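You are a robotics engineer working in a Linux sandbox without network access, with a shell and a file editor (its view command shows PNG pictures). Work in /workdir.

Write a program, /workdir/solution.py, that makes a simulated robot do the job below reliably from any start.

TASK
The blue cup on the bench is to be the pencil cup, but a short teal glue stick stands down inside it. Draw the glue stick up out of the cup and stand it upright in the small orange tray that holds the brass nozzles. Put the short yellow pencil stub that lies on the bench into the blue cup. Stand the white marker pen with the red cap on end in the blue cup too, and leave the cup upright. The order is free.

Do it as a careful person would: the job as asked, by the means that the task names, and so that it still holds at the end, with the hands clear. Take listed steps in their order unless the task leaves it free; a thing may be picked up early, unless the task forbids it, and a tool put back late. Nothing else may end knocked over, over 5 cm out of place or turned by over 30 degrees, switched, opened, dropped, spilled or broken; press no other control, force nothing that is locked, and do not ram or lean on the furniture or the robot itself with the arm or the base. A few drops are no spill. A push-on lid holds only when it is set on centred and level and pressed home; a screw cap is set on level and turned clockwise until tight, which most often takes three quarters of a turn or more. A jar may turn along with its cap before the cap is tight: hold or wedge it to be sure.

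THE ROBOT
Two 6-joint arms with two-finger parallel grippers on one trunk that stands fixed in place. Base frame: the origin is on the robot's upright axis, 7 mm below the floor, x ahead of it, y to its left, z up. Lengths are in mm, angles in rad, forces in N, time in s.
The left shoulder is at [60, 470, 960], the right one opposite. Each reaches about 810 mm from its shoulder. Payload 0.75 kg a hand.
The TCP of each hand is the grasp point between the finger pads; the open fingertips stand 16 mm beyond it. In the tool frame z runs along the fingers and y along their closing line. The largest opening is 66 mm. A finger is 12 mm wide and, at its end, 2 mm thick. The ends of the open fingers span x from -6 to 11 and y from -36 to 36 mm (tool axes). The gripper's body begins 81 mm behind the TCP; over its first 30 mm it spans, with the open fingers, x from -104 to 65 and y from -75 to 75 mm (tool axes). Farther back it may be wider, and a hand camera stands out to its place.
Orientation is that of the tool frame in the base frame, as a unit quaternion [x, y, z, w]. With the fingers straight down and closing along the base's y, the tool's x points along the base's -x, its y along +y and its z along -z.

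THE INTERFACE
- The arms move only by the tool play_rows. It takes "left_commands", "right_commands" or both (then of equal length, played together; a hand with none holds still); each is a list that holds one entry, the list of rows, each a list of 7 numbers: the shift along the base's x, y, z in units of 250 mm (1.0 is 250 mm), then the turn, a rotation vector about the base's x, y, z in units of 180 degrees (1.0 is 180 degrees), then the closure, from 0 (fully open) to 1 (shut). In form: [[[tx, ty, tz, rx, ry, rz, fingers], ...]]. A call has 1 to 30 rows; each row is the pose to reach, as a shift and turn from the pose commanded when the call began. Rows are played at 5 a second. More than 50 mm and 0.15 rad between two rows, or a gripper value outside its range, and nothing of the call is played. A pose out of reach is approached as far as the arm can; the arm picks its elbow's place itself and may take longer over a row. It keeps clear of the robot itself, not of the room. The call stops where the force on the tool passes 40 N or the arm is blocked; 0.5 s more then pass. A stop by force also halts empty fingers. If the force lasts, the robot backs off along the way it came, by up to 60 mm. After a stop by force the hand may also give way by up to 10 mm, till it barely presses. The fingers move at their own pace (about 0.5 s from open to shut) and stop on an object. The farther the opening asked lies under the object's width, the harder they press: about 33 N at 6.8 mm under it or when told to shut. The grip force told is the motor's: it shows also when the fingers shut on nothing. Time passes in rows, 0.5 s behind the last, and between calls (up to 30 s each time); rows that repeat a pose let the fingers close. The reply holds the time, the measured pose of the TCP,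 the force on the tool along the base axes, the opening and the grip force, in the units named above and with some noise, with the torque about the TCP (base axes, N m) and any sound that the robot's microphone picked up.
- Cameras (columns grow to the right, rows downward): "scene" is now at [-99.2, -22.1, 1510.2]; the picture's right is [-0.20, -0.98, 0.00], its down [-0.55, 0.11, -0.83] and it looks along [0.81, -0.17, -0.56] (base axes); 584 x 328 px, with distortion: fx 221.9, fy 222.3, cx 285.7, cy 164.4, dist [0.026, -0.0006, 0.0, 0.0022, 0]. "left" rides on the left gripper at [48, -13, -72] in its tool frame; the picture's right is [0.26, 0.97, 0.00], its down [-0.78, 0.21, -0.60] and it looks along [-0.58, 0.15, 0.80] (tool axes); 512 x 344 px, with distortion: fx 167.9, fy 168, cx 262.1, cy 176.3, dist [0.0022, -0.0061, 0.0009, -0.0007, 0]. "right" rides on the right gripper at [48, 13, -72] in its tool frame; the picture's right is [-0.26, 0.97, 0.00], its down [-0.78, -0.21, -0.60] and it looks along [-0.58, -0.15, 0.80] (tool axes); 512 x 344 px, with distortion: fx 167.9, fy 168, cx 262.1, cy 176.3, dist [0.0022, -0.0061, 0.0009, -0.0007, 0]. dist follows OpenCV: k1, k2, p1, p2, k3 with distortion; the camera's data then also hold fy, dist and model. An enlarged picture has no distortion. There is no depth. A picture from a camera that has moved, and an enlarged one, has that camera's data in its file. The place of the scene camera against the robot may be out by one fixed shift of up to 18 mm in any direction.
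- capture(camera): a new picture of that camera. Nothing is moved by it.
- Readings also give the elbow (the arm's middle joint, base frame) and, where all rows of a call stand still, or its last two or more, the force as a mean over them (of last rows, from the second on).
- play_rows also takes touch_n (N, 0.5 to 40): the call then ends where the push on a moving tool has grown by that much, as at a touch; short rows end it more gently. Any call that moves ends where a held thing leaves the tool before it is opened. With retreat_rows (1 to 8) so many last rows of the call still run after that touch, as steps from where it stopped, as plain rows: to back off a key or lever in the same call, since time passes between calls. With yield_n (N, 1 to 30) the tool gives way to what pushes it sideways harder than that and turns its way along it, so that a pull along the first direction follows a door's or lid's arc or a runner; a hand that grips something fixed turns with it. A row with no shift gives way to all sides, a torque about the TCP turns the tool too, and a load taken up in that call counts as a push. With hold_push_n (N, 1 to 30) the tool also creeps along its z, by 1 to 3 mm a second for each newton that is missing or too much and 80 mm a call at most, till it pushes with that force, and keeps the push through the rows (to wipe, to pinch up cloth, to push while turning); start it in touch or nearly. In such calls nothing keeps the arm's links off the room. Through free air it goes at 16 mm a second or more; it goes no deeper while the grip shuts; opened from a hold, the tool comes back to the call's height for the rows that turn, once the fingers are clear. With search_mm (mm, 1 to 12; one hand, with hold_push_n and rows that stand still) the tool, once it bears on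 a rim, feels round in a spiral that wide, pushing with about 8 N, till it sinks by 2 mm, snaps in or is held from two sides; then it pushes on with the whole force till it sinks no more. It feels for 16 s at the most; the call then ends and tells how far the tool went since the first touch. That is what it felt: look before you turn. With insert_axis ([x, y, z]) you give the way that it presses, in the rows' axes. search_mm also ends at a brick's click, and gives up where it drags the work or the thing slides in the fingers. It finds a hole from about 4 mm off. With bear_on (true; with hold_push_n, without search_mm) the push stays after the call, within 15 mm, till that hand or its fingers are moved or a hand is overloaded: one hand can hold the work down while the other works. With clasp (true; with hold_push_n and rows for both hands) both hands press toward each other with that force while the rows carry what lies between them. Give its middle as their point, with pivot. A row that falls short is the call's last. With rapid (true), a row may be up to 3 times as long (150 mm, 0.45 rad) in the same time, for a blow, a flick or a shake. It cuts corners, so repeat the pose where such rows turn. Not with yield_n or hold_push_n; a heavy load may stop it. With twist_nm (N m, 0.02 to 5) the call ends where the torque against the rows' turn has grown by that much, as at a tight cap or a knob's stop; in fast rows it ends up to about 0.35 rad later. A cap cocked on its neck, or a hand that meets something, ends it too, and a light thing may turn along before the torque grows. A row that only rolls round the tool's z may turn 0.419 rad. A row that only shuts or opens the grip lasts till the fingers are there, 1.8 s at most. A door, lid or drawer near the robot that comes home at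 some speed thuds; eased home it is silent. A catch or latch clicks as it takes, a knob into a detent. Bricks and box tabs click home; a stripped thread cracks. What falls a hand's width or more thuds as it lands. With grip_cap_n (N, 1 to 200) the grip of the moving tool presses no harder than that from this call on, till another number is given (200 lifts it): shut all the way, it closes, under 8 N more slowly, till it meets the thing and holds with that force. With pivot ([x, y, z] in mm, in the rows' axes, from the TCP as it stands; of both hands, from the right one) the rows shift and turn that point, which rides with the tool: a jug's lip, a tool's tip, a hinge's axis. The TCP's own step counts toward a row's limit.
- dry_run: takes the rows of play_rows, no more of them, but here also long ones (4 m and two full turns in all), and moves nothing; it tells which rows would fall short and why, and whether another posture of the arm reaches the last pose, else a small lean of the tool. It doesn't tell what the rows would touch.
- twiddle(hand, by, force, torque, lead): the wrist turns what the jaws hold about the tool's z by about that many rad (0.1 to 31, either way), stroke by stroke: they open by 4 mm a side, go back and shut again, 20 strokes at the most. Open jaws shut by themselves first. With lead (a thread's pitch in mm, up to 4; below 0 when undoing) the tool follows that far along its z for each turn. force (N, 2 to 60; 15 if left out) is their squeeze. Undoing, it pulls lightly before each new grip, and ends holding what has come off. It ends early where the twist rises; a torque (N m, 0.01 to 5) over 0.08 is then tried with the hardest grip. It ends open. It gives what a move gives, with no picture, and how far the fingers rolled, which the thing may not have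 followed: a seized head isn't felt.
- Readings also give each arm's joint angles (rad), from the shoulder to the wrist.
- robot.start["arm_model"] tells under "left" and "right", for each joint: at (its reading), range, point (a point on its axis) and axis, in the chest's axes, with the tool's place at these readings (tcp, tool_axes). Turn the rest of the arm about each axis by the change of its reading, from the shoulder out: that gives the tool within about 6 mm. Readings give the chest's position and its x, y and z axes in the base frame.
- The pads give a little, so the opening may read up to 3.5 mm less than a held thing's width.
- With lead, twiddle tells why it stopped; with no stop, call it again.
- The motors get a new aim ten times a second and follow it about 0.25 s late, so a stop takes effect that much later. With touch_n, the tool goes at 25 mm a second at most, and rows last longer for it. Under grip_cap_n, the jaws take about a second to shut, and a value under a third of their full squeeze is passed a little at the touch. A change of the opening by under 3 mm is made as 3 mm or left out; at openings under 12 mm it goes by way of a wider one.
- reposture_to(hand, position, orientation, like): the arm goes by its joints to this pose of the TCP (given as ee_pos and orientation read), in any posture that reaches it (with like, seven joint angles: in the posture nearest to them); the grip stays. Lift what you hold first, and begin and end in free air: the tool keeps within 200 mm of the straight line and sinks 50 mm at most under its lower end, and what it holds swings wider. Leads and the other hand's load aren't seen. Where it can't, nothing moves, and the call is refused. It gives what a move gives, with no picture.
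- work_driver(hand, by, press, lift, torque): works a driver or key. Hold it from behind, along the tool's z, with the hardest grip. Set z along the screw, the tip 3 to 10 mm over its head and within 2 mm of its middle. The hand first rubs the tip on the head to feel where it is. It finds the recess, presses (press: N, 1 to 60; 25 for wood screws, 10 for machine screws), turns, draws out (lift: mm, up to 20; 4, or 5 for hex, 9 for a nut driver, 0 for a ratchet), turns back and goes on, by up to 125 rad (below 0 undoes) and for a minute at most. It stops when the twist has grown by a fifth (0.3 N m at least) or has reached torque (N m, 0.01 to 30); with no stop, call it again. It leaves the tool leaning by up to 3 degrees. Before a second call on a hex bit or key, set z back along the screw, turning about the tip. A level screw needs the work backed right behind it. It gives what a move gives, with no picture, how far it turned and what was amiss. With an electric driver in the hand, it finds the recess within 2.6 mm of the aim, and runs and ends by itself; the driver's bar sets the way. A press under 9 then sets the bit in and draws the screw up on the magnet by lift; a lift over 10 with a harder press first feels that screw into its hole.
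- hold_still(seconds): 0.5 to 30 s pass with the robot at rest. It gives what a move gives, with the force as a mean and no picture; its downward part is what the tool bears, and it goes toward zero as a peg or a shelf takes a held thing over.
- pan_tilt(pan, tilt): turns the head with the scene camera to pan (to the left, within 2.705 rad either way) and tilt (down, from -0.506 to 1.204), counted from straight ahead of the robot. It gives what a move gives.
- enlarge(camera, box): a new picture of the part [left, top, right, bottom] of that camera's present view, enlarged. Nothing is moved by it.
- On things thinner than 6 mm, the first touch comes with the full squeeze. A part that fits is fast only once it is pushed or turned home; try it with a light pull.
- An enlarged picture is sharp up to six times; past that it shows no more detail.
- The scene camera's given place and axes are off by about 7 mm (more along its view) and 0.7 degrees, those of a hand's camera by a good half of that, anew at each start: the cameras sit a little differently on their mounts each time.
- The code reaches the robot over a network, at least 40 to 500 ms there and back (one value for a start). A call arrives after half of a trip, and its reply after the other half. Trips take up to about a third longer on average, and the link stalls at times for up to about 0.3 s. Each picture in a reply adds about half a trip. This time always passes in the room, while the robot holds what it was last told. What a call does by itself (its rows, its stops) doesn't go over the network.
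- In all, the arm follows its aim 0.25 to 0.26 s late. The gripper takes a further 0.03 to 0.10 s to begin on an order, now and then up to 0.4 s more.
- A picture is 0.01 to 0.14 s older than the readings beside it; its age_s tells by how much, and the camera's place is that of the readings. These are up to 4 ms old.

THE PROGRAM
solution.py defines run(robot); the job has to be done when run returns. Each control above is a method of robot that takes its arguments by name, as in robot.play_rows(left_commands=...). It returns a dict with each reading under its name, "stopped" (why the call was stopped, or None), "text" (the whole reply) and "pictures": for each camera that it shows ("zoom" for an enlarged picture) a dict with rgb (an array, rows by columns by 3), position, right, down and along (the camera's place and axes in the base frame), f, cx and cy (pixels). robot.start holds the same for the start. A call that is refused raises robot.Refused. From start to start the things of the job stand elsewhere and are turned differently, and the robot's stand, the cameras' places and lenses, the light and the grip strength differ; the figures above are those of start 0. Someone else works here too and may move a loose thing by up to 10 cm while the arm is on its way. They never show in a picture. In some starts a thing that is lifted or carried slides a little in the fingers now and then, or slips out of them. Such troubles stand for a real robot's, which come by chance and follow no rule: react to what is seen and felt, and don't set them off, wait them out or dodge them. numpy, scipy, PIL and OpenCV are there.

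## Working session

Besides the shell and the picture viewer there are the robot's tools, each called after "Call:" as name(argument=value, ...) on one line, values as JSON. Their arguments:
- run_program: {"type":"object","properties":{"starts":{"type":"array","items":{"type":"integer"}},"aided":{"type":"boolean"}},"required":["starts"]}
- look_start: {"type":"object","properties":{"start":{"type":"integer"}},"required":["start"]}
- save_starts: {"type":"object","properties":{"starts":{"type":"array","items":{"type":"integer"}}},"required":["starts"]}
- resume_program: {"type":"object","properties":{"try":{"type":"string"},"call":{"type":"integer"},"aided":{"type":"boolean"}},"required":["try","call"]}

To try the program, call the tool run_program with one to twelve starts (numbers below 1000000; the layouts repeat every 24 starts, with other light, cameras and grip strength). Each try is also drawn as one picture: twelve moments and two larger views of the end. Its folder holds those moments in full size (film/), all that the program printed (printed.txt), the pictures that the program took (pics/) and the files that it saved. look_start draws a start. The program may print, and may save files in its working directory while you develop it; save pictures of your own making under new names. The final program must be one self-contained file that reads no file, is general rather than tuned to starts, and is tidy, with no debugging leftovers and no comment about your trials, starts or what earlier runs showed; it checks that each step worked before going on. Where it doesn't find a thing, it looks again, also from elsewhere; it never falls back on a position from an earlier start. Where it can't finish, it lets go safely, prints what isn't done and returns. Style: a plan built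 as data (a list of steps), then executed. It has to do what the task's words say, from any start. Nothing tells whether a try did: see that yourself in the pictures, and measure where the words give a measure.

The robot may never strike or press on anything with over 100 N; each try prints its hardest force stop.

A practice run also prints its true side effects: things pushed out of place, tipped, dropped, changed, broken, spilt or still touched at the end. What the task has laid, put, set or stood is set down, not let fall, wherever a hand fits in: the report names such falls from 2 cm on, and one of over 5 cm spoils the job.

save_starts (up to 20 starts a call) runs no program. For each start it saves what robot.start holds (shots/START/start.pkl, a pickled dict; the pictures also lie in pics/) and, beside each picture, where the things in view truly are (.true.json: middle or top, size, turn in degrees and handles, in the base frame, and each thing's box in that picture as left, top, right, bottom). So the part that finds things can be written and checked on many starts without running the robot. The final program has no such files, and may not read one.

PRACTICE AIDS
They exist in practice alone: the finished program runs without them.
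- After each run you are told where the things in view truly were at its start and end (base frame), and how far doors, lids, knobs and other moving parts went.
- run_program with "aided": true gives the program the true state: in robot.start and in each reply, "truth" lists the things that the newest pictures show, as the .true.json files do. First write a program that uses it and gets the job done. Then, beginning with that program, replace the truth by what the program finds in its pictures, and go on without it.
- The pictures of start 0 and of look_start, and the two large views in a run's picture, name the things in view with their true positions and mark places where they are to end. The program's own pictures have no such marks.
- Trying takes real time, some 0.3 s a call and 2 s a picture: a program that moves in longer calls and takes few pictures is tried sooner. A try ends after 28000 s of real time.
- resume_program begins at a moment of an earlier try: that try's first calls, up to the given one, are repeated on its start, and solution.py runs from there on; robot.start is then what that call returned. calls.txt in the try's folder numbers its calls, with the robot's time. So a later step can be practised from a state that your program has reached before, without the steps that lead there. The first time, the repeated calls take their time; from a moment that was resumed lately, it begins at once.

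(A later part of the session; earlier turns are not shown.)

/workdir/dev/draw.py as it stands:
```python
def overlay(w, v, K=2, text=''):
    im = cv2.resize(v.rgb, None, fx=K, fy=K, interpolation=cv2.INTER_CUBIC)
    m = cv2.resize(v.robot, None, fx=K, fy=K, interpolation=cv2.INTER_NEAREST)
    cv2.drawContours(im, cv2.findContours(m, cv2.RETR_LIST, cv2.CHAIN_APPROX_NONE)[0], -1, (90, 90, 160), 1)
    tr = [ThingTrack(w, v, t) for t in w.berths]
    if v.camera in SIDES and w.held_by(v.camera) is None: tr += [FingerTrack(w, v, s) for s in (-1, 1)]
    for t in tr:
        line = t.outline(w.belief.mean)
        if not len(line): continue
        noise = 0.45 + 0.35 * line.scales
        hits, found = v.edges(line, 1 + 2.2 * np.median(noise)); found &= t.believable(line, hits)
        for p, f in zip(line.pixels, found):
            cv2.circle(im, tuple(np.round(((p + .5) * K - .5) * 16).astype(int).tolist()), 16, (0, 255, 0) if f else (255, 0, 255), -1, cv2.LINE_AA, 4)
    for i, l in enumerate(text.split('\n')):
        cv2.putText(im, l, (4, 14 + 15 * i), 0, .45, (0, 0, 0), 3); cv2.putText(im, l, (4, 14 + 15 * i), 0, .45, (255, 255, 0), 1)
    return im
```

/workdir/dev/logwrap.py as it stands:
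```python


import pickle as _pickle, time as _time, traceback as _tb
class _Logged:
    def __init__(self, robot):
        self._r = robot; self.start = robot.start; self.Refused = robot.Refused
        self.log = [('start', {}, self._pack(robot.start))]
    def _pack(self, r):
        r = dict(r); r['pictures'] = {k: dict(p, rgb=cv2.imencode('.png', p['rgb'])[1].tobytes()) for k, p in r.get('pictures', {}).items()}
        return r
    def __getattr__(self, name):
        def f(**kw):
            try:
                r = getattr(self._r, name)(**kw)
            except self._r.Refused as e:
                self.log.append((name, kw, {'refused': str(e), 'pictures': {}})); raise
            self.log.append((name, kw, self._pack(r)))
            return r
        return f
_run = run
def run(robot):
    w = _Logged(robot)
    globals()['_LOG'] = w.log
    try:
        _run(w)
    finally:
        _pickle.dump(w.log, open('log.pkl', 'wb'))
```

View /tmp/a.png

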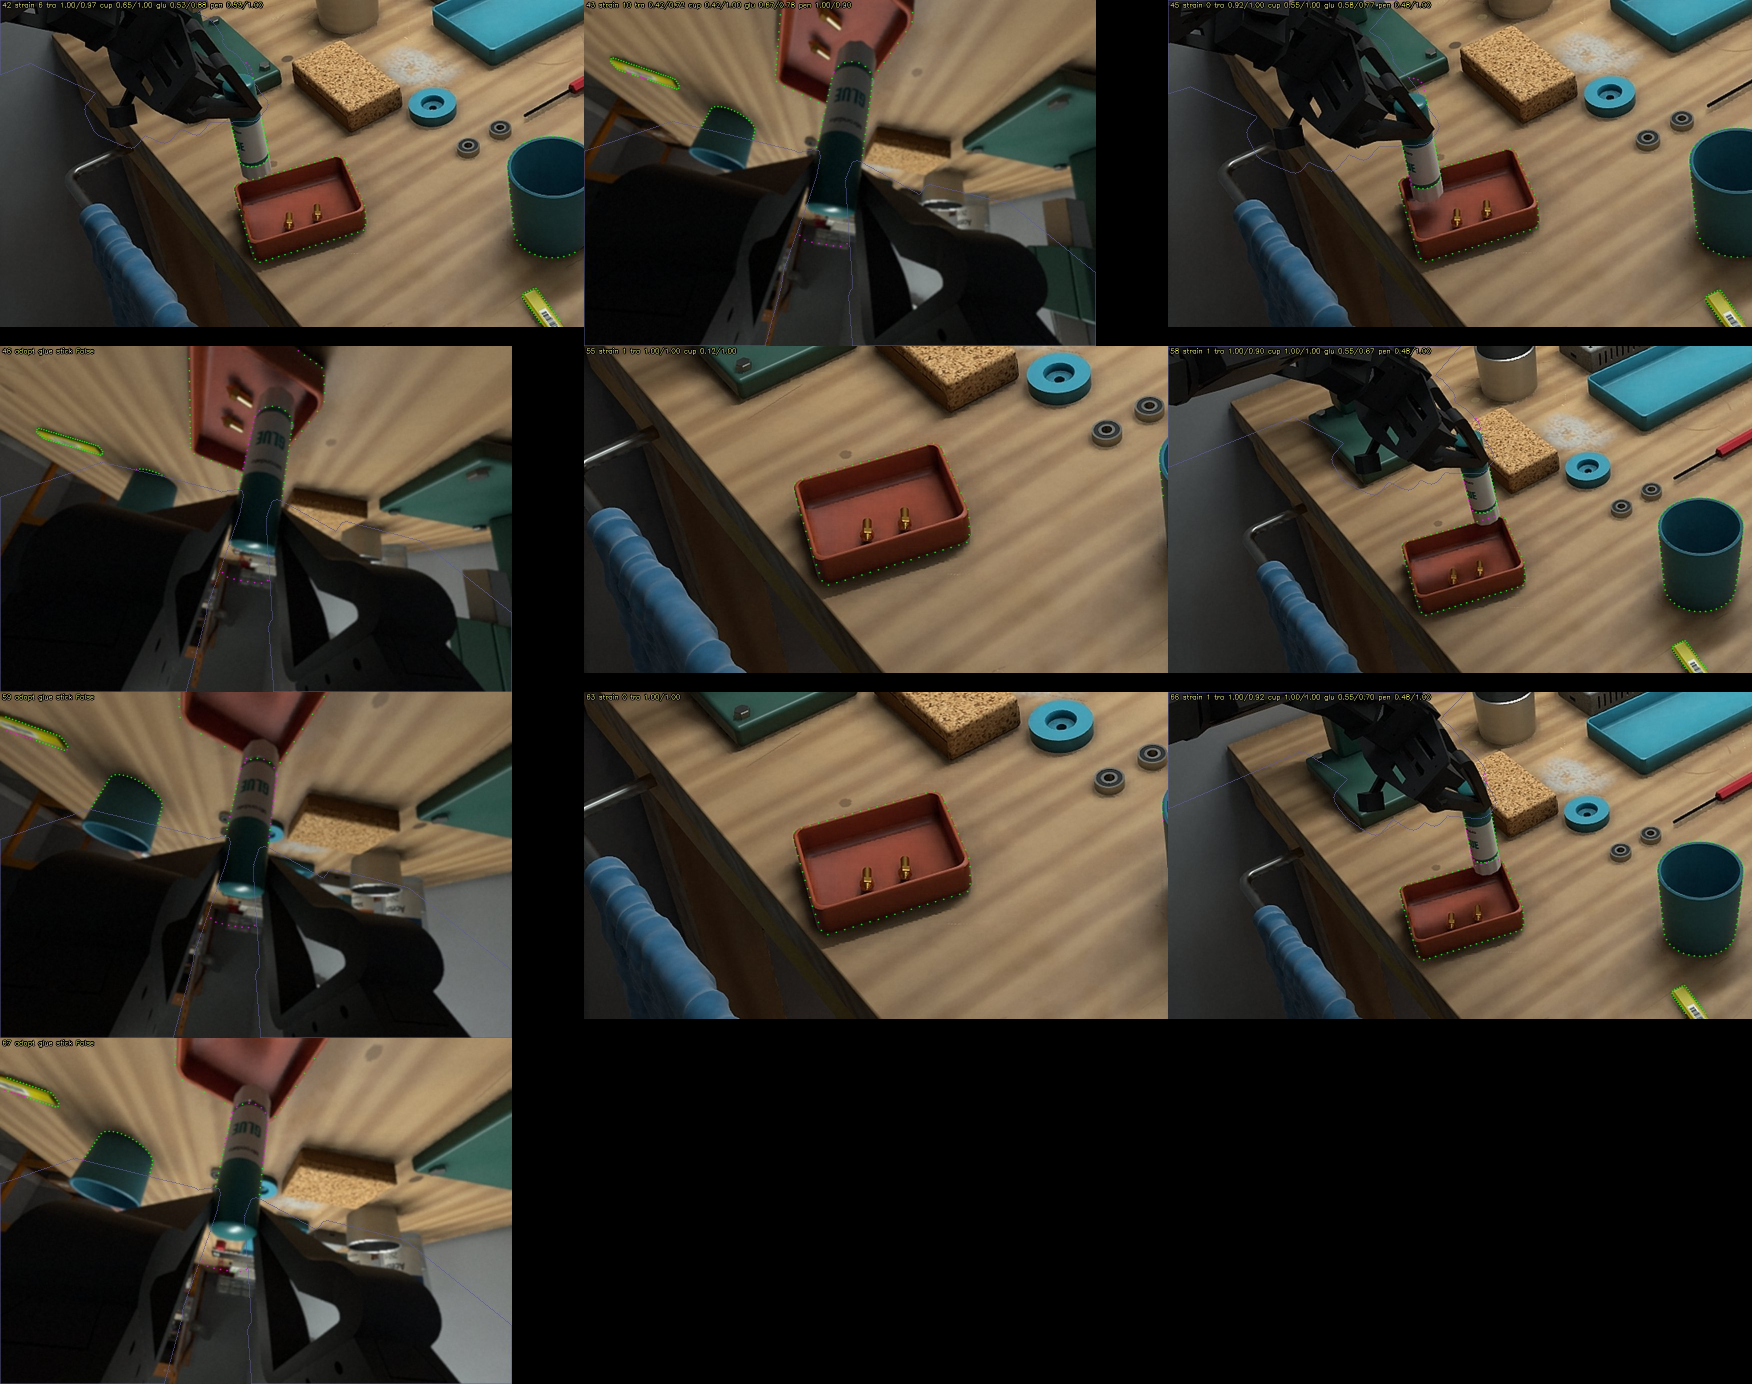

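```bash
cd /workdir; ls; cat build.sh; wc -l parts/*; cat parts/a_geometry* parts/b_things*
```

```text
build.sh
dev
parts
pics
runs
sheet.py
shots
solution.py
start0
tab.py
#!/bin/bash
# ./build.sh        -> final solution.py ; ./build.sh dev -> with logging and overlays
cd /workdir
if [ "$1" = dev ]; then cat parts/[a-z]_*.py dev/draw.py dev/hooks.py dev/logwrap.py > solution.py; else cat parts/[a-z]_*.py > solution.py; fi
cat parts/[a-z]_*.py dev/draw.py > dev/sol.py
python3 -c "import ast;ast.parse(open('solution.py').read())" && wc -l solution.py
  124 parts/a_geometry.py
  135 parts/b_things.py
  158 parts/c_vision.py
  359 parts/d_world.py
  155 parts/e_arm.py
  176 parts/f_eyes.py
  115 parts/g_grasp.py
  189 parts/h_job.py
 1411 total
"""Move the glue stick from the blue cup to the orange tray, then put the pencil stub and the marker into the cup.

One Kalman filter holds the places of the things together with the errors of the cameras and arms. Each picture
updates it by fitting the known outlines of the things and of the fingertips. Lengths are in mm, angles in rad.
"""
from copy import deepcopy
from dataclasses import dataclass
from functools import partial
from itertools import product
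from typing import Callable

import cv2
import numpy as np
from scipy.spatial.transform import Rotation

SIDES = ("left", "right")
UP = np.array([0.0, 0.0, 1.0])


class Trouble(Exception):
    """A step did not go as it should."""


class Missing(Trouble):
    """A thing can't be found."""


# ---------------------------------------------------------------------------------------------------- geometry

def norm(v):
    return np.linalg.norm(v, axis=-1)


def unit(v):
    return v / norm(v)[..., None]


def turn(rotvec):
    return Rotation.from_rotvec(rotvec).as_matrix()


def turn_y(angle):
    return turn(np.multiply.outer(angle, [0.0, 1.0, 0.0]))


def turn_z(angle):
    return turn(np.multiply.outer(angle, UP))


def rotvec_of(axes):
    return Rotation.from_matrix(axes).as_rotvec()


def frame(axes=np.eye(3), origin=(0.0, 0.0, 0.0)):
    """One or many 4 x 4 poses."""
    axes, origin = np.asarray(axes), np.asarray(origin)
    pose = np.zeros(np.broadcast_shapes(axes.shape[:-2], origin.shape[:-1]) + (4, 4))
    pose[..., :3, :3], pose[..., :3, 3], pose[..., 3, 3] = axes, origin, 1.0
    return pose


def shift(by):
    return frame(origin=by)


def twist(six):
    return frame(turn(six[3:]), six[:3])


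def inv(pose):
    return np.linalg.inv(pose)


def apply(pose, points):
    """Points (n x 3) carried by one or many poses."""
    return points @ np.swapaxes(pose[..., :3, :3], -1, -2) + pose[..., None, :3, 3]


def between(start, end, shares):
    """Poses on the straight way from one pose to another."""
    rotvec = rotvec_of(end[:3, :3] @ start[:3, :3].T)
    return frame(turn(np.outer(shares, rotvec)) @ start[:3, :3],
                 start[:3, 3] + np.outer(shares, end[:3, 3] - start[:3, 3]))


def tilt_of(pose):
    """The angle between a pose's z axis and straight up."""
    return np.arccos(np.clip(pose[2, 2], -1, 1))


class Chain:
    """Kinematics of one arm. Its joints: waist, shoulder, elbow, forearm roll, wrist pitch, wrist roll."""

    def __init__(self, start, side):
        model = start["arm_model"][side]
        points = np.array(model["point"])
        upper = points[3] - points[1]
        self.sign = np.sign(model["axis"][0][2])
        self.range = np.array(model["range"])[[0, 1, 3, 4, 5, 6]]
        self.shoulder = points[1] + start["chest position"]
        self.upper, self.fore, self.hand = norm(upper), norm(points[5] - points[3]), norm(model["tcp"] - points[5])
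        self.crook = np.arctan2(upper @ turn_z(self.sign * model["at"][0])[:, 0], upper[2]) - model["at"][1]

    def elbow(self, q):
        return self.shoulder + self.upper * (turn_z(self.sign * q[..., 0]) @ turn_y(q[..., 1] + self.crook))[..., 2]

    def forward(self, q):
        fore = turn_z(self.sign * q[..., 0]) @ turn_y(q[..., 1] + q[..., 2])
        tool = fore @ turn_z(self.sign * q[..., 3]) @ turn_y(q[..., 4]) @ turn_z(self.sign * q[..., 5])
        return frame(tool, self.elbow(q) + self.fore * fore[..., 2] + self.hand * tool[..., 2])

    def inverse(self, pose):
        """Joint angles with the elbow up. A pose out of reach gives a straight elbow."""
        wrist = pose[..., :3, 3] - self.hand * pose[..., :3, 2] - self.shoulder
        span = norm(wrist)
        bearing = np.arctan2(wrist[..., 1], wrist[..., 0])
        bend = np.arccos(np.clip((span ** 2 - self.upper ** 2 - self.fore ** 2) / (2 * self.upper * self.fore), -1, 1))
        lean = (np.arccos(wrist[..., 2] / span)
                - np.arctan2(self.fore * np.sin(bend), self.upper + self.fore * np.cos(bend)))
        rest = np.swapaxes(turn_z(bearing) @ turn_y(lean + bend), -1, -2) @ pose[..., :3, :3]
        return np.stack([self.sign * bearing, lean - self.crook, bend + self.crook,
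                         self.sign * np.arctan2(rest[..., 1, 2], rest[..., 0, 2]),
                         np.arccos(np.clip(rest[..., 2, 2], -1, 1)),
                         self.sign * np.arctan2(rest[..., 2, 1], -rest[..., 2, 0])], axis=-1)


# ------------------------------------------------------------------------------------------------------ shapes

def lathe(profile, sides=36):
    """Corners of a round body from its (radius, height) pairs."""
    angles = np.arange(sides) * 2 * np.pi / sides
    return np.array([[r * np.cos(a), r * np.sin(a), z] for r, z in profile for a in angles])


def slab(half_x, half_y, corner, levels, steps=5):
    """Corners of a box with rounded upright edges from its (inset, height) pairs."""
    return np.array([[sx * (half_x - corner + (corner - inset) * np.cos(a)),
                      sy * (half_y - corner + (corner - inset) * np.sin(a)), z]
                     for (inset, z), sx, sy, a in product(levels, (-1, 1), (-1, 1), np.linspace(0, np.pi / 2, steps))])


def block(xs, ys, zs):
    """Corners and the middles of the edges and faces of a box."""
    return np.array(list(product(*(np.linspace(*span, 3) for span in (xs, ys, zs)))))


def outside(*gaps):
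    """Signed distance to a box, from the signed gaps along its axes."""
    gaps = np.stack(gaps, axis=-1)
    return norm(np.maximum(gaps, 0)) + np.minimum(gaps.max(axis=-1), 0)


def spins(count, whole=2 * np.pi):
    return frame(turn_z(np.arange(count) * whole / count))


def disc(radius, spacing):
    """Level grid points round the origin."""
    marks = np.arange(-int(radius / spacing), int(radius / spacing) + 1) * spacing
    points = np.array(list(product(marks, marks, [0.0])))
    return points[norm(points) <= radius]


@dataclass(eq=False, repr=False)
class Thing:
    """A thing in its own frame: the origin is in the middle of its foot and z runs along its length."""
    name: str
    hull: np.ndarray
    bands: tuple    # (height up to which it holds, colour), from the foot on

    def __post_init__(self):
        self.half_x, self.half_y, self.length = self.hull.max(axis=0)

    def colours(self, heights):
        tops, names = zip(*self.bands)
        return np.array([COLOURS.index(name) for name in names])[np.searchsorted(tops[:-1], heights)]

    def spine(self, pose, count=2):
        """Points along its axis, from foot to head."""
        return apply(pose, np.outer(np.linspace(0, self.length, count), UP))


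@dataclass(eq=False, repr=False)
class Rod(Thing):
    grips: tuple        # how far below its upper end the fingertips may take it
    end_costs: tuple    # for standing it on its foot and, if that is allowed, on its head

    def ends(self):
        """Its frames with the origin in an end that it may stand on."""
        return np.array([frame(), frame(np.diag([1, -1, -1]), self.length * UP)])[:len(self.end_costs)]

    def postures(self):
        lying = spins(32) @ frame(turn_y(np.pi / 2), self.half_x * UP)
        return np.concatenate([lying, [frame()]]) if self.length < 5 * 2 * self.half_x else lying

    def distance(self, p):
        return outside(norm(p[..., :2]) - self.half_y, np.abs(p[..., 2] - self.length / 2) - self.length / 2)


class Cup(Thing):
    floor = 9.0

    def postures(self):
        return spins(1)

    def room(self, p):
        """How far points lie inside the wall, seen from above."""
        return 30.5 + 5.0 * np.clip(p[..., 2] / self.length, 0, 1) - norm(p[..., :2])

    def distance(self, p):
        return outside(np.abs(self.room(p) + 1.4) - 1.4, p[..., 2] - self.length)


class Tray(Thing):
    floor = 3.0

    def postures(self):
        return spins(16, np.pi)

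    def room(self, p):
        """How far points lie inside the wall, seen from above."""
        return -outside(np.abs(p[..., 0]) - 45.5, np.abs(p[..., 1]) - 35.5)

    def distance(self, p):
        return outside(np.abs(self.room(p) + 2.2) - 2.2, p[..., 2] - self.length)


COLOURS = ("blue", "orange", "yellow", "red", "white", "black", "brass")
CUP = Cup("cup", lathe([(33.2, 0), (38.2, 74.2), (37.6, 75)], 48), ((75, "blue"),))
TRAY = Tray("tray", slab(50, 39.8, 6, [(3, 0), (2, 1), (0, 24.5), (0.5, 25)]), ((25, "orange"),))
GLUE = Rod("glue stick", lathe([(11.5, 0), (12.3, 1), (12.3, 92), (11.6, 95), (9.5, 97), (5, 97.5)]),
           ((52, "blue"), (97, "blue")), grips=(22, 27), end_costs=(0,))
PENCIL = Rod("pencil stub", slab(3.3, 6.5, 1.5, [(0, 0), (0, 62)], 2), ((62, "yellow"),),
             grips=(10,), end_costs=(0, 0))
MARKER = Rod("marker pen", lathe([(7.4, 0), (8.3, 1), (9, 130.5), (6.5, 135)], 24),
             ((8, "red"), (86, "white"), (135, "red")), grips=(28, 42), end_costs=(0, 3))
VESSELS = (CUP, TRAY)

FULL_OPENING = 66.0
TIP = np.array([3.9, 0.0, 16.0])    # the middle between the fingertips, in the tool frame


def finger_wedge(sign, opening):
    """Corners of the last 41 mm of a finger, in the tool frame."""
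    sections = [(5.05, -0.2, 16), (5.05, 0.6, 16), (19.0, 3.6, -25), (13.75, 17.6, -25)]
    return np.array([[TIP[0] + way * half, sign * (opening / 2 + y), z] for half, y, z in sections for way in (-1, 1)])


def hand_parts(side, opening):
    """Points on the convex parts of a hand, in the tool frame."""
    camera_side = -1 if side == "left" else 1
    parts = [block((-27, 33), (-75, 75), (-81, -108)), block((-35, 35), (-35, 35), (-108, -230)),
             block((-110, -30), (-24, 24), (-98, -160)),
             block((40, 65), (camera_side, 27 * camera_side), (-68, -95))]
    for sign in (-1, 1):
        wedge = finger_wedge(sign, opening)
        parts.append(np.concatenate([wedge[:4] + share * (wedge[4:] - wedge[:4]) for share in np.linspace(0, 1.4, 10)]))
        parts.append(block((-23, 31), (sign * (opening / 2 + 4), sign * (opening / 2 + 26)), (-38, -81)))
    return parts
```

```bash
cd /workdir; cat parts/c_vision* parts/d_world*
```

```text
# ---------------------------------------------------------------------------------------------------- pictures

def sample(image, pixels):
    """An image's values at an n x m grid of pixel places."""
    pixels = pixels.astype(np.float32)
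    return cv2.remap(image, pixels[..., 0], pixels[..., 1], cv2.INTER_LINEAR, borderMode=cv2.BORDER_REPLICATE)


def ramp(value, zero, one):
    return np.clip((value - zero) / (one - zero), 0, 1)


@dataclass
class Outline:
    """Points along the silhouette of a body."""
    points: np.ndarray     # in the body's frame
    pixels: np.ndarray
    normals: np.ndarray    # outward, in the picture
    scales: np.ndarray     # pixels a millimetre
    colours: np.ndarray    # what lies inside, as indices of COLOURS

    def __len__(self):
        return len(self.points)

    def only(self, keep):
        return Outline(self.points[keep], self.pixels[keep], self.normals[keep], self.scales[keep], self.colours[keep])


class Lens:
    """The pinhole model of a picture."""

    def __init__(self, picture):
        self.focal = np.array([picture["f"], picture.get("fy", picture["f"])])
        self.centre = np.array([picture["cx"], picture["cy"]]) - 0.5
        self.size = np.array(picture["rgb"].shape[1::-1])
        axes = np.array([picture["right"], picture["down"], picture["along"]]).T
        self.told_pose = frame(Rotation.from_matrix(axes).as_matrix(), picture["position"])

    def project(self, points):
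        return points[..., :2] / np.maximum(points[..., 2:], 1.0) * self.focal + self.centre

    def ray(self, pixel):
        return np.append((pixel - self.centre) / self.focal, 1.0)

    def contains(self, pixels):
        return ((pixels > 4) & (pixels < self.size - 5)).all(axis=-1)

    def cover(self, bodies, margin):
        """A mask of the convex bodies, given by their points in the camera's frame."""
        mask = np.zeros(self.size[::-1], np.uint8)
        for points in bodies:
            points = points[points[:, 2] > 12]
            if len(points) > 2:
                corners = cv2.convexHull(np.clip(self.project(points), -2e4, 2e4).astype(np.int32))
                cv2.fillConvexPoly(mask, corners, 1)
                cv2.polylines(mask, [corners], True, 1, int(2 * margin) + 1)
        return mask

    def outline(self, pose, thing, count=60):
        """The silhouette of a convex thing whose pose in the camera's frame is given."""
        pixels = self.project(apply(pose, thing.hull))
        first = cv2.convexHull(pixels.astype(np.float32), returnPoints=False)[:, 0]
        second = np.roll(first, -1)
        sides = pixels[second] - pixels[first]
        ends = np.cumsum(norm(sides))
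        marks = (np.arange(count) + 0.5) * ends[-1] / count
        side = np.searchsorted(ends, marks)
        back = ((ends[side] - marks) / norm(sides[side]))[:, None]
        points = thing.hull[first[side]] * back + thing.hull[second[side]] * (1 - back)
        seen = apply(pose, points)
        line = Outline(points, self.project(seen), unit(sides[side, ::-1] * [1, -1]),
                       self.focal[0] / np.maximum(seen[:, 2], 1.0), thing.colours(points[:, 2]))
        return line.only(self.contains(line.pixels) & (seen[:, 2] > 25))


class View(Lens):
    """A picture without distortion. Its colours are judged against the bench's wood, which takes the light out."""

    def __init__(self, camera, picture):
        super().__init__(picture)
        self.camera = camera
        self.rgb = np.ascontiguousarray(picture["rgb"], np.uint8)
        if picture.get("dist") is not None:
            matrix = np.array([[self.focal[0], 0, self.centre[0]], [0, self.focal[1], self.centre[1]], [0, 0, 1]])
            self.rgb = cv2.undistort(self.rgb, matrix, np.array(picture["dist"], float))
        self.robot = self.vessel_edges = self.contrast = self.likeness = None

    def develop(self, robot, things):
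        """Work out the colour maps, given masks of where the robot and the known things are."""
        image = cv2.GaussianBlur(self.rgb.astype(np.float32), (0, 0), 0.9)
        hue, saturation, value = cv2.split(cv2.cvtColor(image, cv2.COLOR_RGB2HSV))
        wooden = (hue > 15) & (hue < 65) & (saturation > 0.2) & (saturation < 0.7) & (value > 45) & (value < 250)
        wooden &= (robot | things) == 0
        if wooden.sum() < 300:
            wooden = value >= np.median(value)
        wood = np.median(image[wooden & (value >= np.median(value[wooden]))], axis=0)
        relative = np.log((image + 5) / (wood + 5))
        light = relative[..., 1]
        warm, cool = relative[..., 0] - light, relative[..., 2] - light
        maps = dict(blue=(0.55 * ramp(warm, -0.05, -0.18) + 0.45 * ramp(warm, -0.25, -0.5)) * ramp(cool, -0.15, 0.0),
                    orange=ramp(warm, 0.12, 0.34) * ramp(cool, 0.4, 0.2),
                    yellow=(ramp(cool + 3 * warm, -0.12, -0.45) * ramp(cool - warm, 0.2, 0.05)
                            * (0.45 * ramp(light, -2.2, -1.6) + 0.55 * ramp(light, -1.1, -0.6))),
                    red=ramp(warm, 0.2, 0.5) * ramp(cool, -0.35, -0.1),
                    white=ramp(cool - warm, 0.07, 0.24) * ramp(warm, -0.6, -0.4) * ramp(light, -1.3, -0.8),
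                    black=ramp(light, -0.5, -1.0),
                    brass=-(warm + cool))
        self.robot, self.wood = robot, wood
        self.likeness = [maps[name].astype(np.float32) for name in COLOURS]
        tint = (image - 0.8 * (image @ unit(wood))[..., None] * unit(wood)) * (200 / norm(wood))
        self.contrast = np.dstack([tint, 14 * relative[..., 0]])

    def map(self, colour):
        return self.likeness[COLOURS.index(colour)]

    def open_at(self, pixels):
        return self.contains(pixels) & (sample(self.robot, pixels[:, None])[:, 0] == 0)

    def like(self, line, pixels):
        """How well an n x m grid of pixels has the colours of an outline's n points."""
        values = np.zeros(pixels.shape[:2], np.float32)
        for colour in np.unique(line.colours):
            rows = line.colours == colour
            values[rows] = sample(self.likeness[colour], pixels[rows])
        return values

    def best_slide(self, thing, line, reach):
        """The slide within reach that best puts an outline round its colours, and its score up to 1."""
        depth = np.maximum(np.clip(0.45 * thing.half_x, 2, 4) * line.scales, 1.2)[:, None]
        steps = int(min(reach / np.median(depth) * 2, 14))
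        slides = np.array(list(product(range(-steps, steps + 1), repeat=2))) * reach / max(steps, 1)
        sides = [(line.pixels + way * depth * line.normals)[:, None] + slides for way in (-1, 1)]
        inner, outer = (self.like(line, side) for side in sides)
        step = norm(sample(self.contrast, sides[0]) - sample(self.contrast, sides[1]))
        scores = inner - outer + 0.6 * np.minimum(inner, outer) * ramp(step, 4, 16)
        if isinstance(thing, Rod):
            scores *= sample(self.vessel_edges, line.pixels[:, None] + slides) == 0
        scores = scores.mean(axis=0)
        best = np.argmax(scores - 0.08 * (norm(slides) / max(reach, 1)) ** 2)
        return slides[best], scores[best]

    def edges(self, line, reach):
        """Where an outline's colours end along its normals: the pixels, and which of them were found."""
        offsets = np.arange(-np.ceil(reach) - 3, np.ceil(reach) + 3.25, 0.5)
        grid = line.pixels[:, None] + offsets[:, None] * line.normals[:, None]
        contrast, like = sample(self.contrast, grid), self.like(line, grid)
        offsets = offsets[6:-6]
        step = norm(contrast[:, 8:-4] - contrast[:, 4:-8]) + 12 * (like[:, 4:-8] - like[:, 8:-4])
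        inner = np.maximum(like[:, :-12], like[:, 3:-9])
        ending = np.maximum(ramp(inner - like[:, 12:], 0.08, 0.45), 0.3 * inner)
        score = (step * ending * np.exp(-0.5 * (offsets / reach) ** 2))[:, 1:-1]
        score *= (step[:, 1:-1] >= step[:, :-2]) & (step[:, 1:-1] > step[:, 2:])
        rows, peak = np.arange(len(line)), score.argmax(axis=1) + 1
        before, top, after = (step[rows, peak + k] for k in (-1, 0, 1))
        offset = offsets[peak] + np.clip(0.25 * (before - after) / np.minimum(before - 2 * top + after, -1e-6), -1, 1)
        return line.pixels + offset[:, None] * line.normals, score.max(axis=1) > 2.0


# --------------------------------------------------------------------------------------------- what is believed

SCENE_ERROR = (12, 12, 14, 0.01, 0.01, 0.008)
MOUNT_ERROR = (2.3, 2.3, 5, 0.004, 0.004, 0.004)
JOINT_ERROR = (0.02, 0.01, 0.012, 0.05, 0.04, 0.045)
ROOT_ERROR = (5, 4, 4)
FLEX_ERROR = np.array([1.8, 1.8, 1.8, 0.006, 0.006, 0.006])    # the part that changes with the posture
RESTING = np.array([15, 15, 0.2, 0.003, 0.003, 0.2])
STANDING = np.array([3, 3, 0.5, 0.015, 0.015, 0.01])
LEANING = np.array([3, 3, 1.5, 0.08, 0.08, 0.3])
CREEP = np.array([0.5, 0.5, 0, 0, 0, 0.006])
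GRIPPED = np.array([3, 0.8, 3, 0.025, 0.08, 0.025])
SLIDING = np.array([3, 0.3, 3, 0.012, 0.06, 0.012])


class Belief:
    """A Gaussian over named blocks of small corrections."""

    def __init__(self):
        self.slots, self.mean, self.cov = {}, np.zeros(0), np.zeros((0, 0))

    def reset(self, name, spread):
        if name not in self.slots:
            self.slots[name] = len(self.mean) + np.arange(len(spread))
            self.mean, self.cov = np.pad(self.mean, (0, len(spread))), np.pad(self.cov, (0, len(spread)))
        self.loosen(name, spread, keep=0.0)

    def loosen(self, name, spread, keep=1.0):
        slot = self.slots[name]
        self.mean[slot] *= keep
        self.cov[slot] *= keep
        self.cov[:, slot] *= keep
        self.cov[slot, slot] += np.square(spread)

    def tie(self, name, function):
        """Let the first entries of a block err along with a function of the whole state."""
        mixing = np.eye(len(self.mean))
        slopes = (np.array([function(self.mean + nudge) for nudge in 1e-5 * mixing]) - function(self.mean)).T * 1e5
        mixing[self.slots[name][:len(slopes)]] += slopes
        self.cov = mixing @ self.cov @ mixing.T

    def of(self, name, mean=None):
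        return (self.mean if mean is None else mean)[self.slots[name]]


@dataclass
class Berth:
    """Where a thing is: pose = parent @ shift(anchor) @ correction @ rest."""
    parent: str    # "bench", or the side of the hand that holds it
    anchor: np.ndarray
    rest: np.ndarray
    clutter: np.ndarray    # points, in its own frame, where small parts were seen in it


@dataclass
class Fit:
    mean: np.ndarray
    cov: np.ndarray
    strain: float    # how unlikely the change is, as a squared Mahalanobis distance
    shown: dict      # for each thing, the share of its outline that should show
    matched: dict    # ... and the share of that which was found

    def confirms(self, thing):
        return self.shown.get(thing, 0) > 0.15 and self.matched[thing] > 0.55

    def refutes(self, thing):
        return self.shown.get(thing, 0) > 0.25 and self.matched[thing] < 0.4

    def merit(self):
        return sum(self.shown[thing] * self.matched[thing] for thing in self.shown) - self.strain / 100


class World:
    """The believed places of the bench, the things, the hands and the cameras."""

    def __init__(self, start):
        self.chains = {side: Chain(start, side) for side in SIDES}
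        self.joints, self.openings, self.berths = {}, {}, {}
        self.read(start)
        self.joints_at_look = dict(self.joints)
        self.mounts = {side: inv(self.chains[side].forward(self.joints[side])) @ Lens(start["pictures"][side]).told_pose
                       for side in SIDES}
        self.level = None    # the bench's height, once it is known
        self.belief = Belief()
        self.belief.reset("scene", SCENE_ERROR)
        self.belief.reset("bench", [30])
        for side in SIDES:
            for name, spread in dict(mount=MOUNT_ERROR, joints=JOINT_ERROR, root=ROOT_ERROR, flex=FLEX_ERROR).items():
                self.belief.reset((side, name), spread)

    def read(self, reply):
        for side in SIDES:
            pose = frame(Rotation.from_quat(reply[side + "_orientation"]).as_matrix(), reply[side + "_ee_pos"])
            self.joints[side] = self.chains[side].inverse(pose)
            self.openings[side] = reply[side + "_grip_width"]

    def bench(self, mean=None):
        return (self.level or 0.0) + self.belief.of("bench", mean)[0]

    def snapshot(self):
        return dict(self.berths), deepcopy(self.belief)

    def restore(self, snapshot):
        self.berths, self.belief = snapshot

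    def tool(self, side, joints=None, mean=None):
        """Where the tool truly is when the joints read so."""
        root, offsets, flex = (self.belief.of((side, name), mean) for name in ("root", "joints", "flex"))
        joints = self.joints[side] if joints is None else joints
        return shift(root) @ self.chains[side].forward(joints + offsets) @ twist(flex)

    def joints_for(self, side, pose):
        """What the joints have to read for the tool to be truly there."""
        root, offsets, flex = (self.belief.of((side, name)) for name in ("root", "joints", "flex"))
        return self.chains[side].inverse(shift(-root) @ pose @ inv(twist(flex))) - offsets

    def eye(self, camera, lens, mean=None):
        if camera == "scene":
            return lens.told_pose @ twist(self.belief.of("scene", mean))
        return self.tool(camera, mean=mean) @ self.mounts[camera] @ twist(self.belief.of((camera, "mount"), mean))

    def parent_pose(self, parent, mean=None):
        return shift(self.bench(mean) * UP) if parent == "bench" else self.tool(parent, mean=mean)

    def put(self, thing, pose, spread, source, parent="bench", pivot=0.0):
        """Believe a thing to be at a pose, and its turn to be unsure about the point at the height pivot.

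        source gives, for a state, the frame against which the pose is known; the thing shares that frame's error.
        """
        local = inv(self.parent_pose(parent)) @ pose
        anchor = local[:3, 3] + pivot * local[:3, 2]
        self.berths[thing] = Berth(parent, anchor, shift(-anchor) @ local, np.zeros((0, 3)))
        self.belief.reset(thing.name, spread)
        known = inv(source(mean=None)) @ pose
        self.belief.tie(thing.name, lambda mean: (inv(self.parent_pose(parent, mean)) @ source(mean=mean) @ known)[:2, 3])

    def grasped(self, rod, side):
        """The closing fingers have centred a rod between them and turned it square to their closing line."""
        tool = self.tool(side)
        local = inv(tool) @ self.pose(rod)
        pivot = (TIP - local[:3, 3]) @ local[:3, 2]
        middle = (local[:3, 3] + pivot * local[:3, 2]) * [1, 0, 1]
        along, across = unit(local[:3, 2] * [1, 0, 1]), np.array([0, np.copysign(1, local[1, 1]), 0])
        axes = np.stack([np.cross(across, along), across, along], axis=1)
        self.put(rod, tool @ frame(axes, middle - pivot * along), GRIPPED, partial(self.tool, side), side, pivot)

    def forget(self, thing):
        """Drop a thing, and what is in it, from the belief."""
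        for other in [other for other, berth in self.berths.items()
                      if other is thing or berth.parent == "bench" and self.vessel_of(other) is thing]:
            del self.berths[other]

    def pose(self, thing, mean=None):
        berth = self.berths[thing]
        correction = twist(self.belief.of(thing.name, mean))
        return self.parent_pose(berth.parent, mean) @ shift(berth.anchor) @ correction @ berth.rest

    def held_by(self, side):
        return next((thing for thing, berth in self.berths.items() if berth.parent == side), None)

    def local(self, thing, vessel):
        return inv(self.pose(vessel)) @ self.pose(thing)

    def vessel_of(self, thing):
        """The vessel in which a thing's lower end is, if any."""
        for vessel in VESSELS:
            if vessel in self.berths and thing not in VESSELS:
                low = min(thing.spine(self.local(thing, vessel)), key=lambda end: end[2])
                if vessel.room(low) > 0 and low[2] < vessel.length - 5:
                    return vessel
        return None

    def within_reach(self, point):
        return any(150 < norm(point - chain.shoulder) < 850 for chain in self.chains.values())

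    def distance(self, points, but=()):
        """How far points are from the nearest known thing."""
        flat = points.reshape(-1, 3)
        gaps = [thing.distance(apply(inv(self.pose(thing)), flat)) for thing in self.berths if thing not in but]
        return np.min(gaps + [np.full(len(flat), 1e3)], axis=0).reshape(points.shape[:-1])

    def robot_parts(self, side):
        """The convex parts of a hand and its forearm, in the base frame."""
        tool, chain = self.tool(side), self.chains[side]
        cube = block(*[(-33, 33)] * 3)
        forearm = np.concatenate([cube + chain.elbow(self.joints[side]), cube + tool[:3, 3] - chain.hand * tool[:3, 2]])
        return [forearm] + [apply(tool, part) for part in hand_parts(side, self.openings[side])]

    def view(self, camera, picture):
        """Make a picture ready for use, and allow for what may have changed since the last one."""
        view = View(camera, picture)
        if camera in SIDES:
            self.joints[camera] = self.chains[camera].inverse(view.told_pose @ inv(self.mounts[camera]))
        for side in SIDES:
            moved = norm(self.joints[side] - self.joints_at_look[side])
            if moved > 0.008:
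                keep = 0.96 * np.exp(-moved)
                self.belief.loosen((side, "flex"), FLEX_ERROR * np.sqrt(1 - keep ** 2), keep)
                self.joints_at_look[side] = self.joints[side]
                for thing, berth in self.berths.items():
                    self.belief.loosen(thing.name, SLIDING if berth.parent == side else CREEP)
        to_camera = inv(self.eye(camera, view))
        parts = [part for side in SIDES for part in self.robot_parts(side)[-4 * (side == camera):]]
        margin = view.focal[0] * (0.007 if camera == "scene" else 0.025)
        bodies = {thing: apply(to_camera @ self.pose(thing), thing.hull) for thing in self.berths}
        view.develop(view.cover([apply(to_camera, part) for part in parts], margin), view.cover(bodies.values(), margin))
        vessels = view.cover([bodies[vessel] for vessel in VESSELS if vessel in bodies], 0)
        view.vessel_edges = cv2.morphologyEx(vessels, cv2.MORPH_GRADIENT, np.ones((11, 11), np.uint8))
        return view

    def in_sight(self, view, points, but=(), mean=None):
        """Which points (base frame) the picture shows, past the robot and the things."""
        eye = self.eye(view.camera, view, mean)
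        local = apply(inv(eye), points)
        rays = points[:, None] + unit(eye[:3, 3] - points)[:, None] * np.arange(1.5, 170, 3.0)[:, None]
        ahead = norm(rays - points[:, None]) < norm(local)[:, None]
        blocked = ((self.distance(rays, but) < 0.5) & ahead).any(axis=1)
        return view.open_at(view.project(local)) & (local[:, 2] > 25) & ~blocked

    def fit(self, view, things):
        """The belief that best explains the outlines of these things in a picture. Nothing is changed by it."""
        queue = [ThingTrack(self, view, thing) for thing in sorted(things, key=lambda thing: -thing.half_y)]
        if view.camera in SIDES and self.held_by(view.camera) is None:
            queue = [FingerTrack(self, view, sign) for sign in (-1, 1)] + queue
        prior, mean, cov, tracks = inv(self.belief.cov), self.belief.mean, self.belief.cov, []

        def improve(looseness):
            information, pull = prior.copy(), prior @ (self.belief.mean - mean)
            for track in tracks:
                slopes, misses, weights = track.measure(mean, looseness)
                information[np.ix_(track.slot, track.slot)] += slopes.T @ (slopes * weights[:, None])
                pull[track.slot] += slopes.T @ (misses * weights)
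            return mean + np.linalg.solve(information, pull), inv(information)

        for newcomer in queue:
            if newcomer.begin(mean, cov):
                tracks.append(newcomer)
                for looseness in (5.0, 3.5):
                    mean, cov = improve(looseness)
        for looseness in (2.2, 1.5, 1.0, 1.0):
            mean, cov = improve(looseness)
        change, tracks = mean - self.belief.mean, [track for track in tracks if track.thing in things]
        return Fit(mean, (cov + cov.T) / 2, change @ prior @ change,
                   {track.thing: track.shown for track in tracks}, {track.thing: track.matched for track in tracks})

    def accept(self, fit):
        self.belief.mean, self.belief.cov = fit.mean, fit.cov

    def observe(self, view):
        """Learn from a picture. Things that aren't where they should be are left out of it."""
        things = list(self.berths)
        first = fit = self.fit(view, things)
        things = [thing for thing in things if thing in fit.shown]
        while things and (fit.strain > 45 or any(fit.matched[thing] < 0.5 for thing in things)):
            trials = [(self.fit(view, [other for other in things if other is not thing]), thing) for thing in things]
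            fit, odd = max(trials, key=lambda trial: trial[0].merit())
            things.remove(odd)
        self.accept(fit)
        for thing in first.shown:
            if thing not in fit.shown:
                fit.shown[thing], fit.matched[thing] = first.shown[thing], 0.0
        return fit


class Track:
    """One outline that is being fitted in one picture."""
    COUNT = 60

    def __init__(self, world, view, thing, blocks):
        self.world, self.view, self.thing = world, view, thing
        self.slot = np.unique(np.concatenate([world.belief.slots[name] for name in blocks]))
        self.rates, self.slide = None, np.zeros(2)
        self.shown = self.matched = 0.0

    def pose(self, mean):
        """The thing's pose in the camera's frame."""
        raise NotImplementedError

    def outline(self, mean):
        """The part of its outline that should show."""
        raise NotImplementedError

    def believable(self, line, hits):
        return self.view.open_at(hits)

    def slopes(self, line, mean):
        """How the outline's points move along their normals with each unknown."""
        points = apply(self.pose(mean), line.points)
        moves = (self.view.project(points + 1e-4 * apply(self.rates, line.points)) - self.view.project(points)) * 1e4
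        return (moves * line.normals).sum(axis=-1).T

    def begin(self, mean, cov):
        """Find roughly where the outline lies; False if too little of it is in view."""
        line = self.outline(mean)
        if len(line) < 6 or np.median(line.scales) * self.thing.half_y < 2.5:
            return False
        self.rates = (np.array([self.pose(mean + nudge) for nudge in 1e-5 * np.eye(len(mean))[self.slot]])
                      - self.pose(mean)) * 1e5
        slopes = self.slopes(line, mean)
        spread = np.sqrt(np.einsum("ij,jk,ik->i", slopes, cov[np.ix_(self.slot, self.slot)], slopes).max())
        self.slide = self.view.best_slide(self.thing, line, 3 * spread)[0]
        return True

    def measure(self, mean, looseness):
        """Slopes, misses and weights of the edges that are found near the outline."""
        line = self.outline(mean)
        self.shown, self.matched = len(line) / self.COUNT, 0.0
        if not len(line):
            return np.zeros((0, len(self.slot))), np.zeros(0), np.zeros(0)
        noise = 0.45 + 0.35 * line.scales
        expected, line.pixels = line.pixels, line.pixels + self.slide
        hits, found = self.view.edges(line, 1 + 2.2 * looseness * np.median(noise))
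        found &= self.believable(line, hits)
        oddness = ((hits - line.pixels) * line.normals).sum(axis=1) / (noise * looseness)
        self.slide = np.zeros(2)
        self.matched = np.mean(found & (np.abs(oddness) < 2))
        weights = 0.2 * found / noise ** 2 / (1 + oddness ** 2)
        return self.slopes(line, mean), ((hits - expected) * line.normals).sum(axis=1), weights


class ThingTrack(Track):
    def __init__(self, world, view, thing):
        blocks = [thing.name]
        for owner in (view.camera, world.berths[thing].parent):
            blocks += [(owner, name) for name in ("mount", "joints", "root", "flex")] if owner in SIDES else [owner]
        super().__init__(world, view, thing, blocks)

    def pose(self, mean):
        return inv(self.world.eye(self.view.camera, self.view, mean)) @ self.world.pose(self.thing, mean)

    def outline(self, mean):
        line = self.view.outline(self.pose(mean), self.thing, self.COUNT)
        if not len(line):
            return line
        points = apply(self.world.pose(self.thing, mean), line.points)
        return line.only(self.world.in_sight(self.view, points, [self.thing], mean))


class FingerTrack(Track):
    """A fingertip in its own hand's picture: it tells how the camera sits on its mount."""
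    COUNT = 120

    def __init__(self, world, view, sign):
        finger = Thing("finger", finger_wedge(sign, world.openings[view.camera]), ((16, "black"),))
        finger.half_y = 10.0
        super().__init__(world, view, finger, [(view.camera, "mount")])

    def pose(self, mean):
        side = self.view.camera
        return inv(self.world.mounts[side] @ twist(self.world.belief.of((side, "mount"), mean)))

    def outline(self, mean):
        line = self.view.outline(self.pose(mean), self.thing, self.COUNT)
        return line.only(line.points[:, 2] > -12)

    def believable(self, line, hits):
        return self.view.like(line, (hits + 4 * line.normals)[:, None])[:, 0] < 0.1
```

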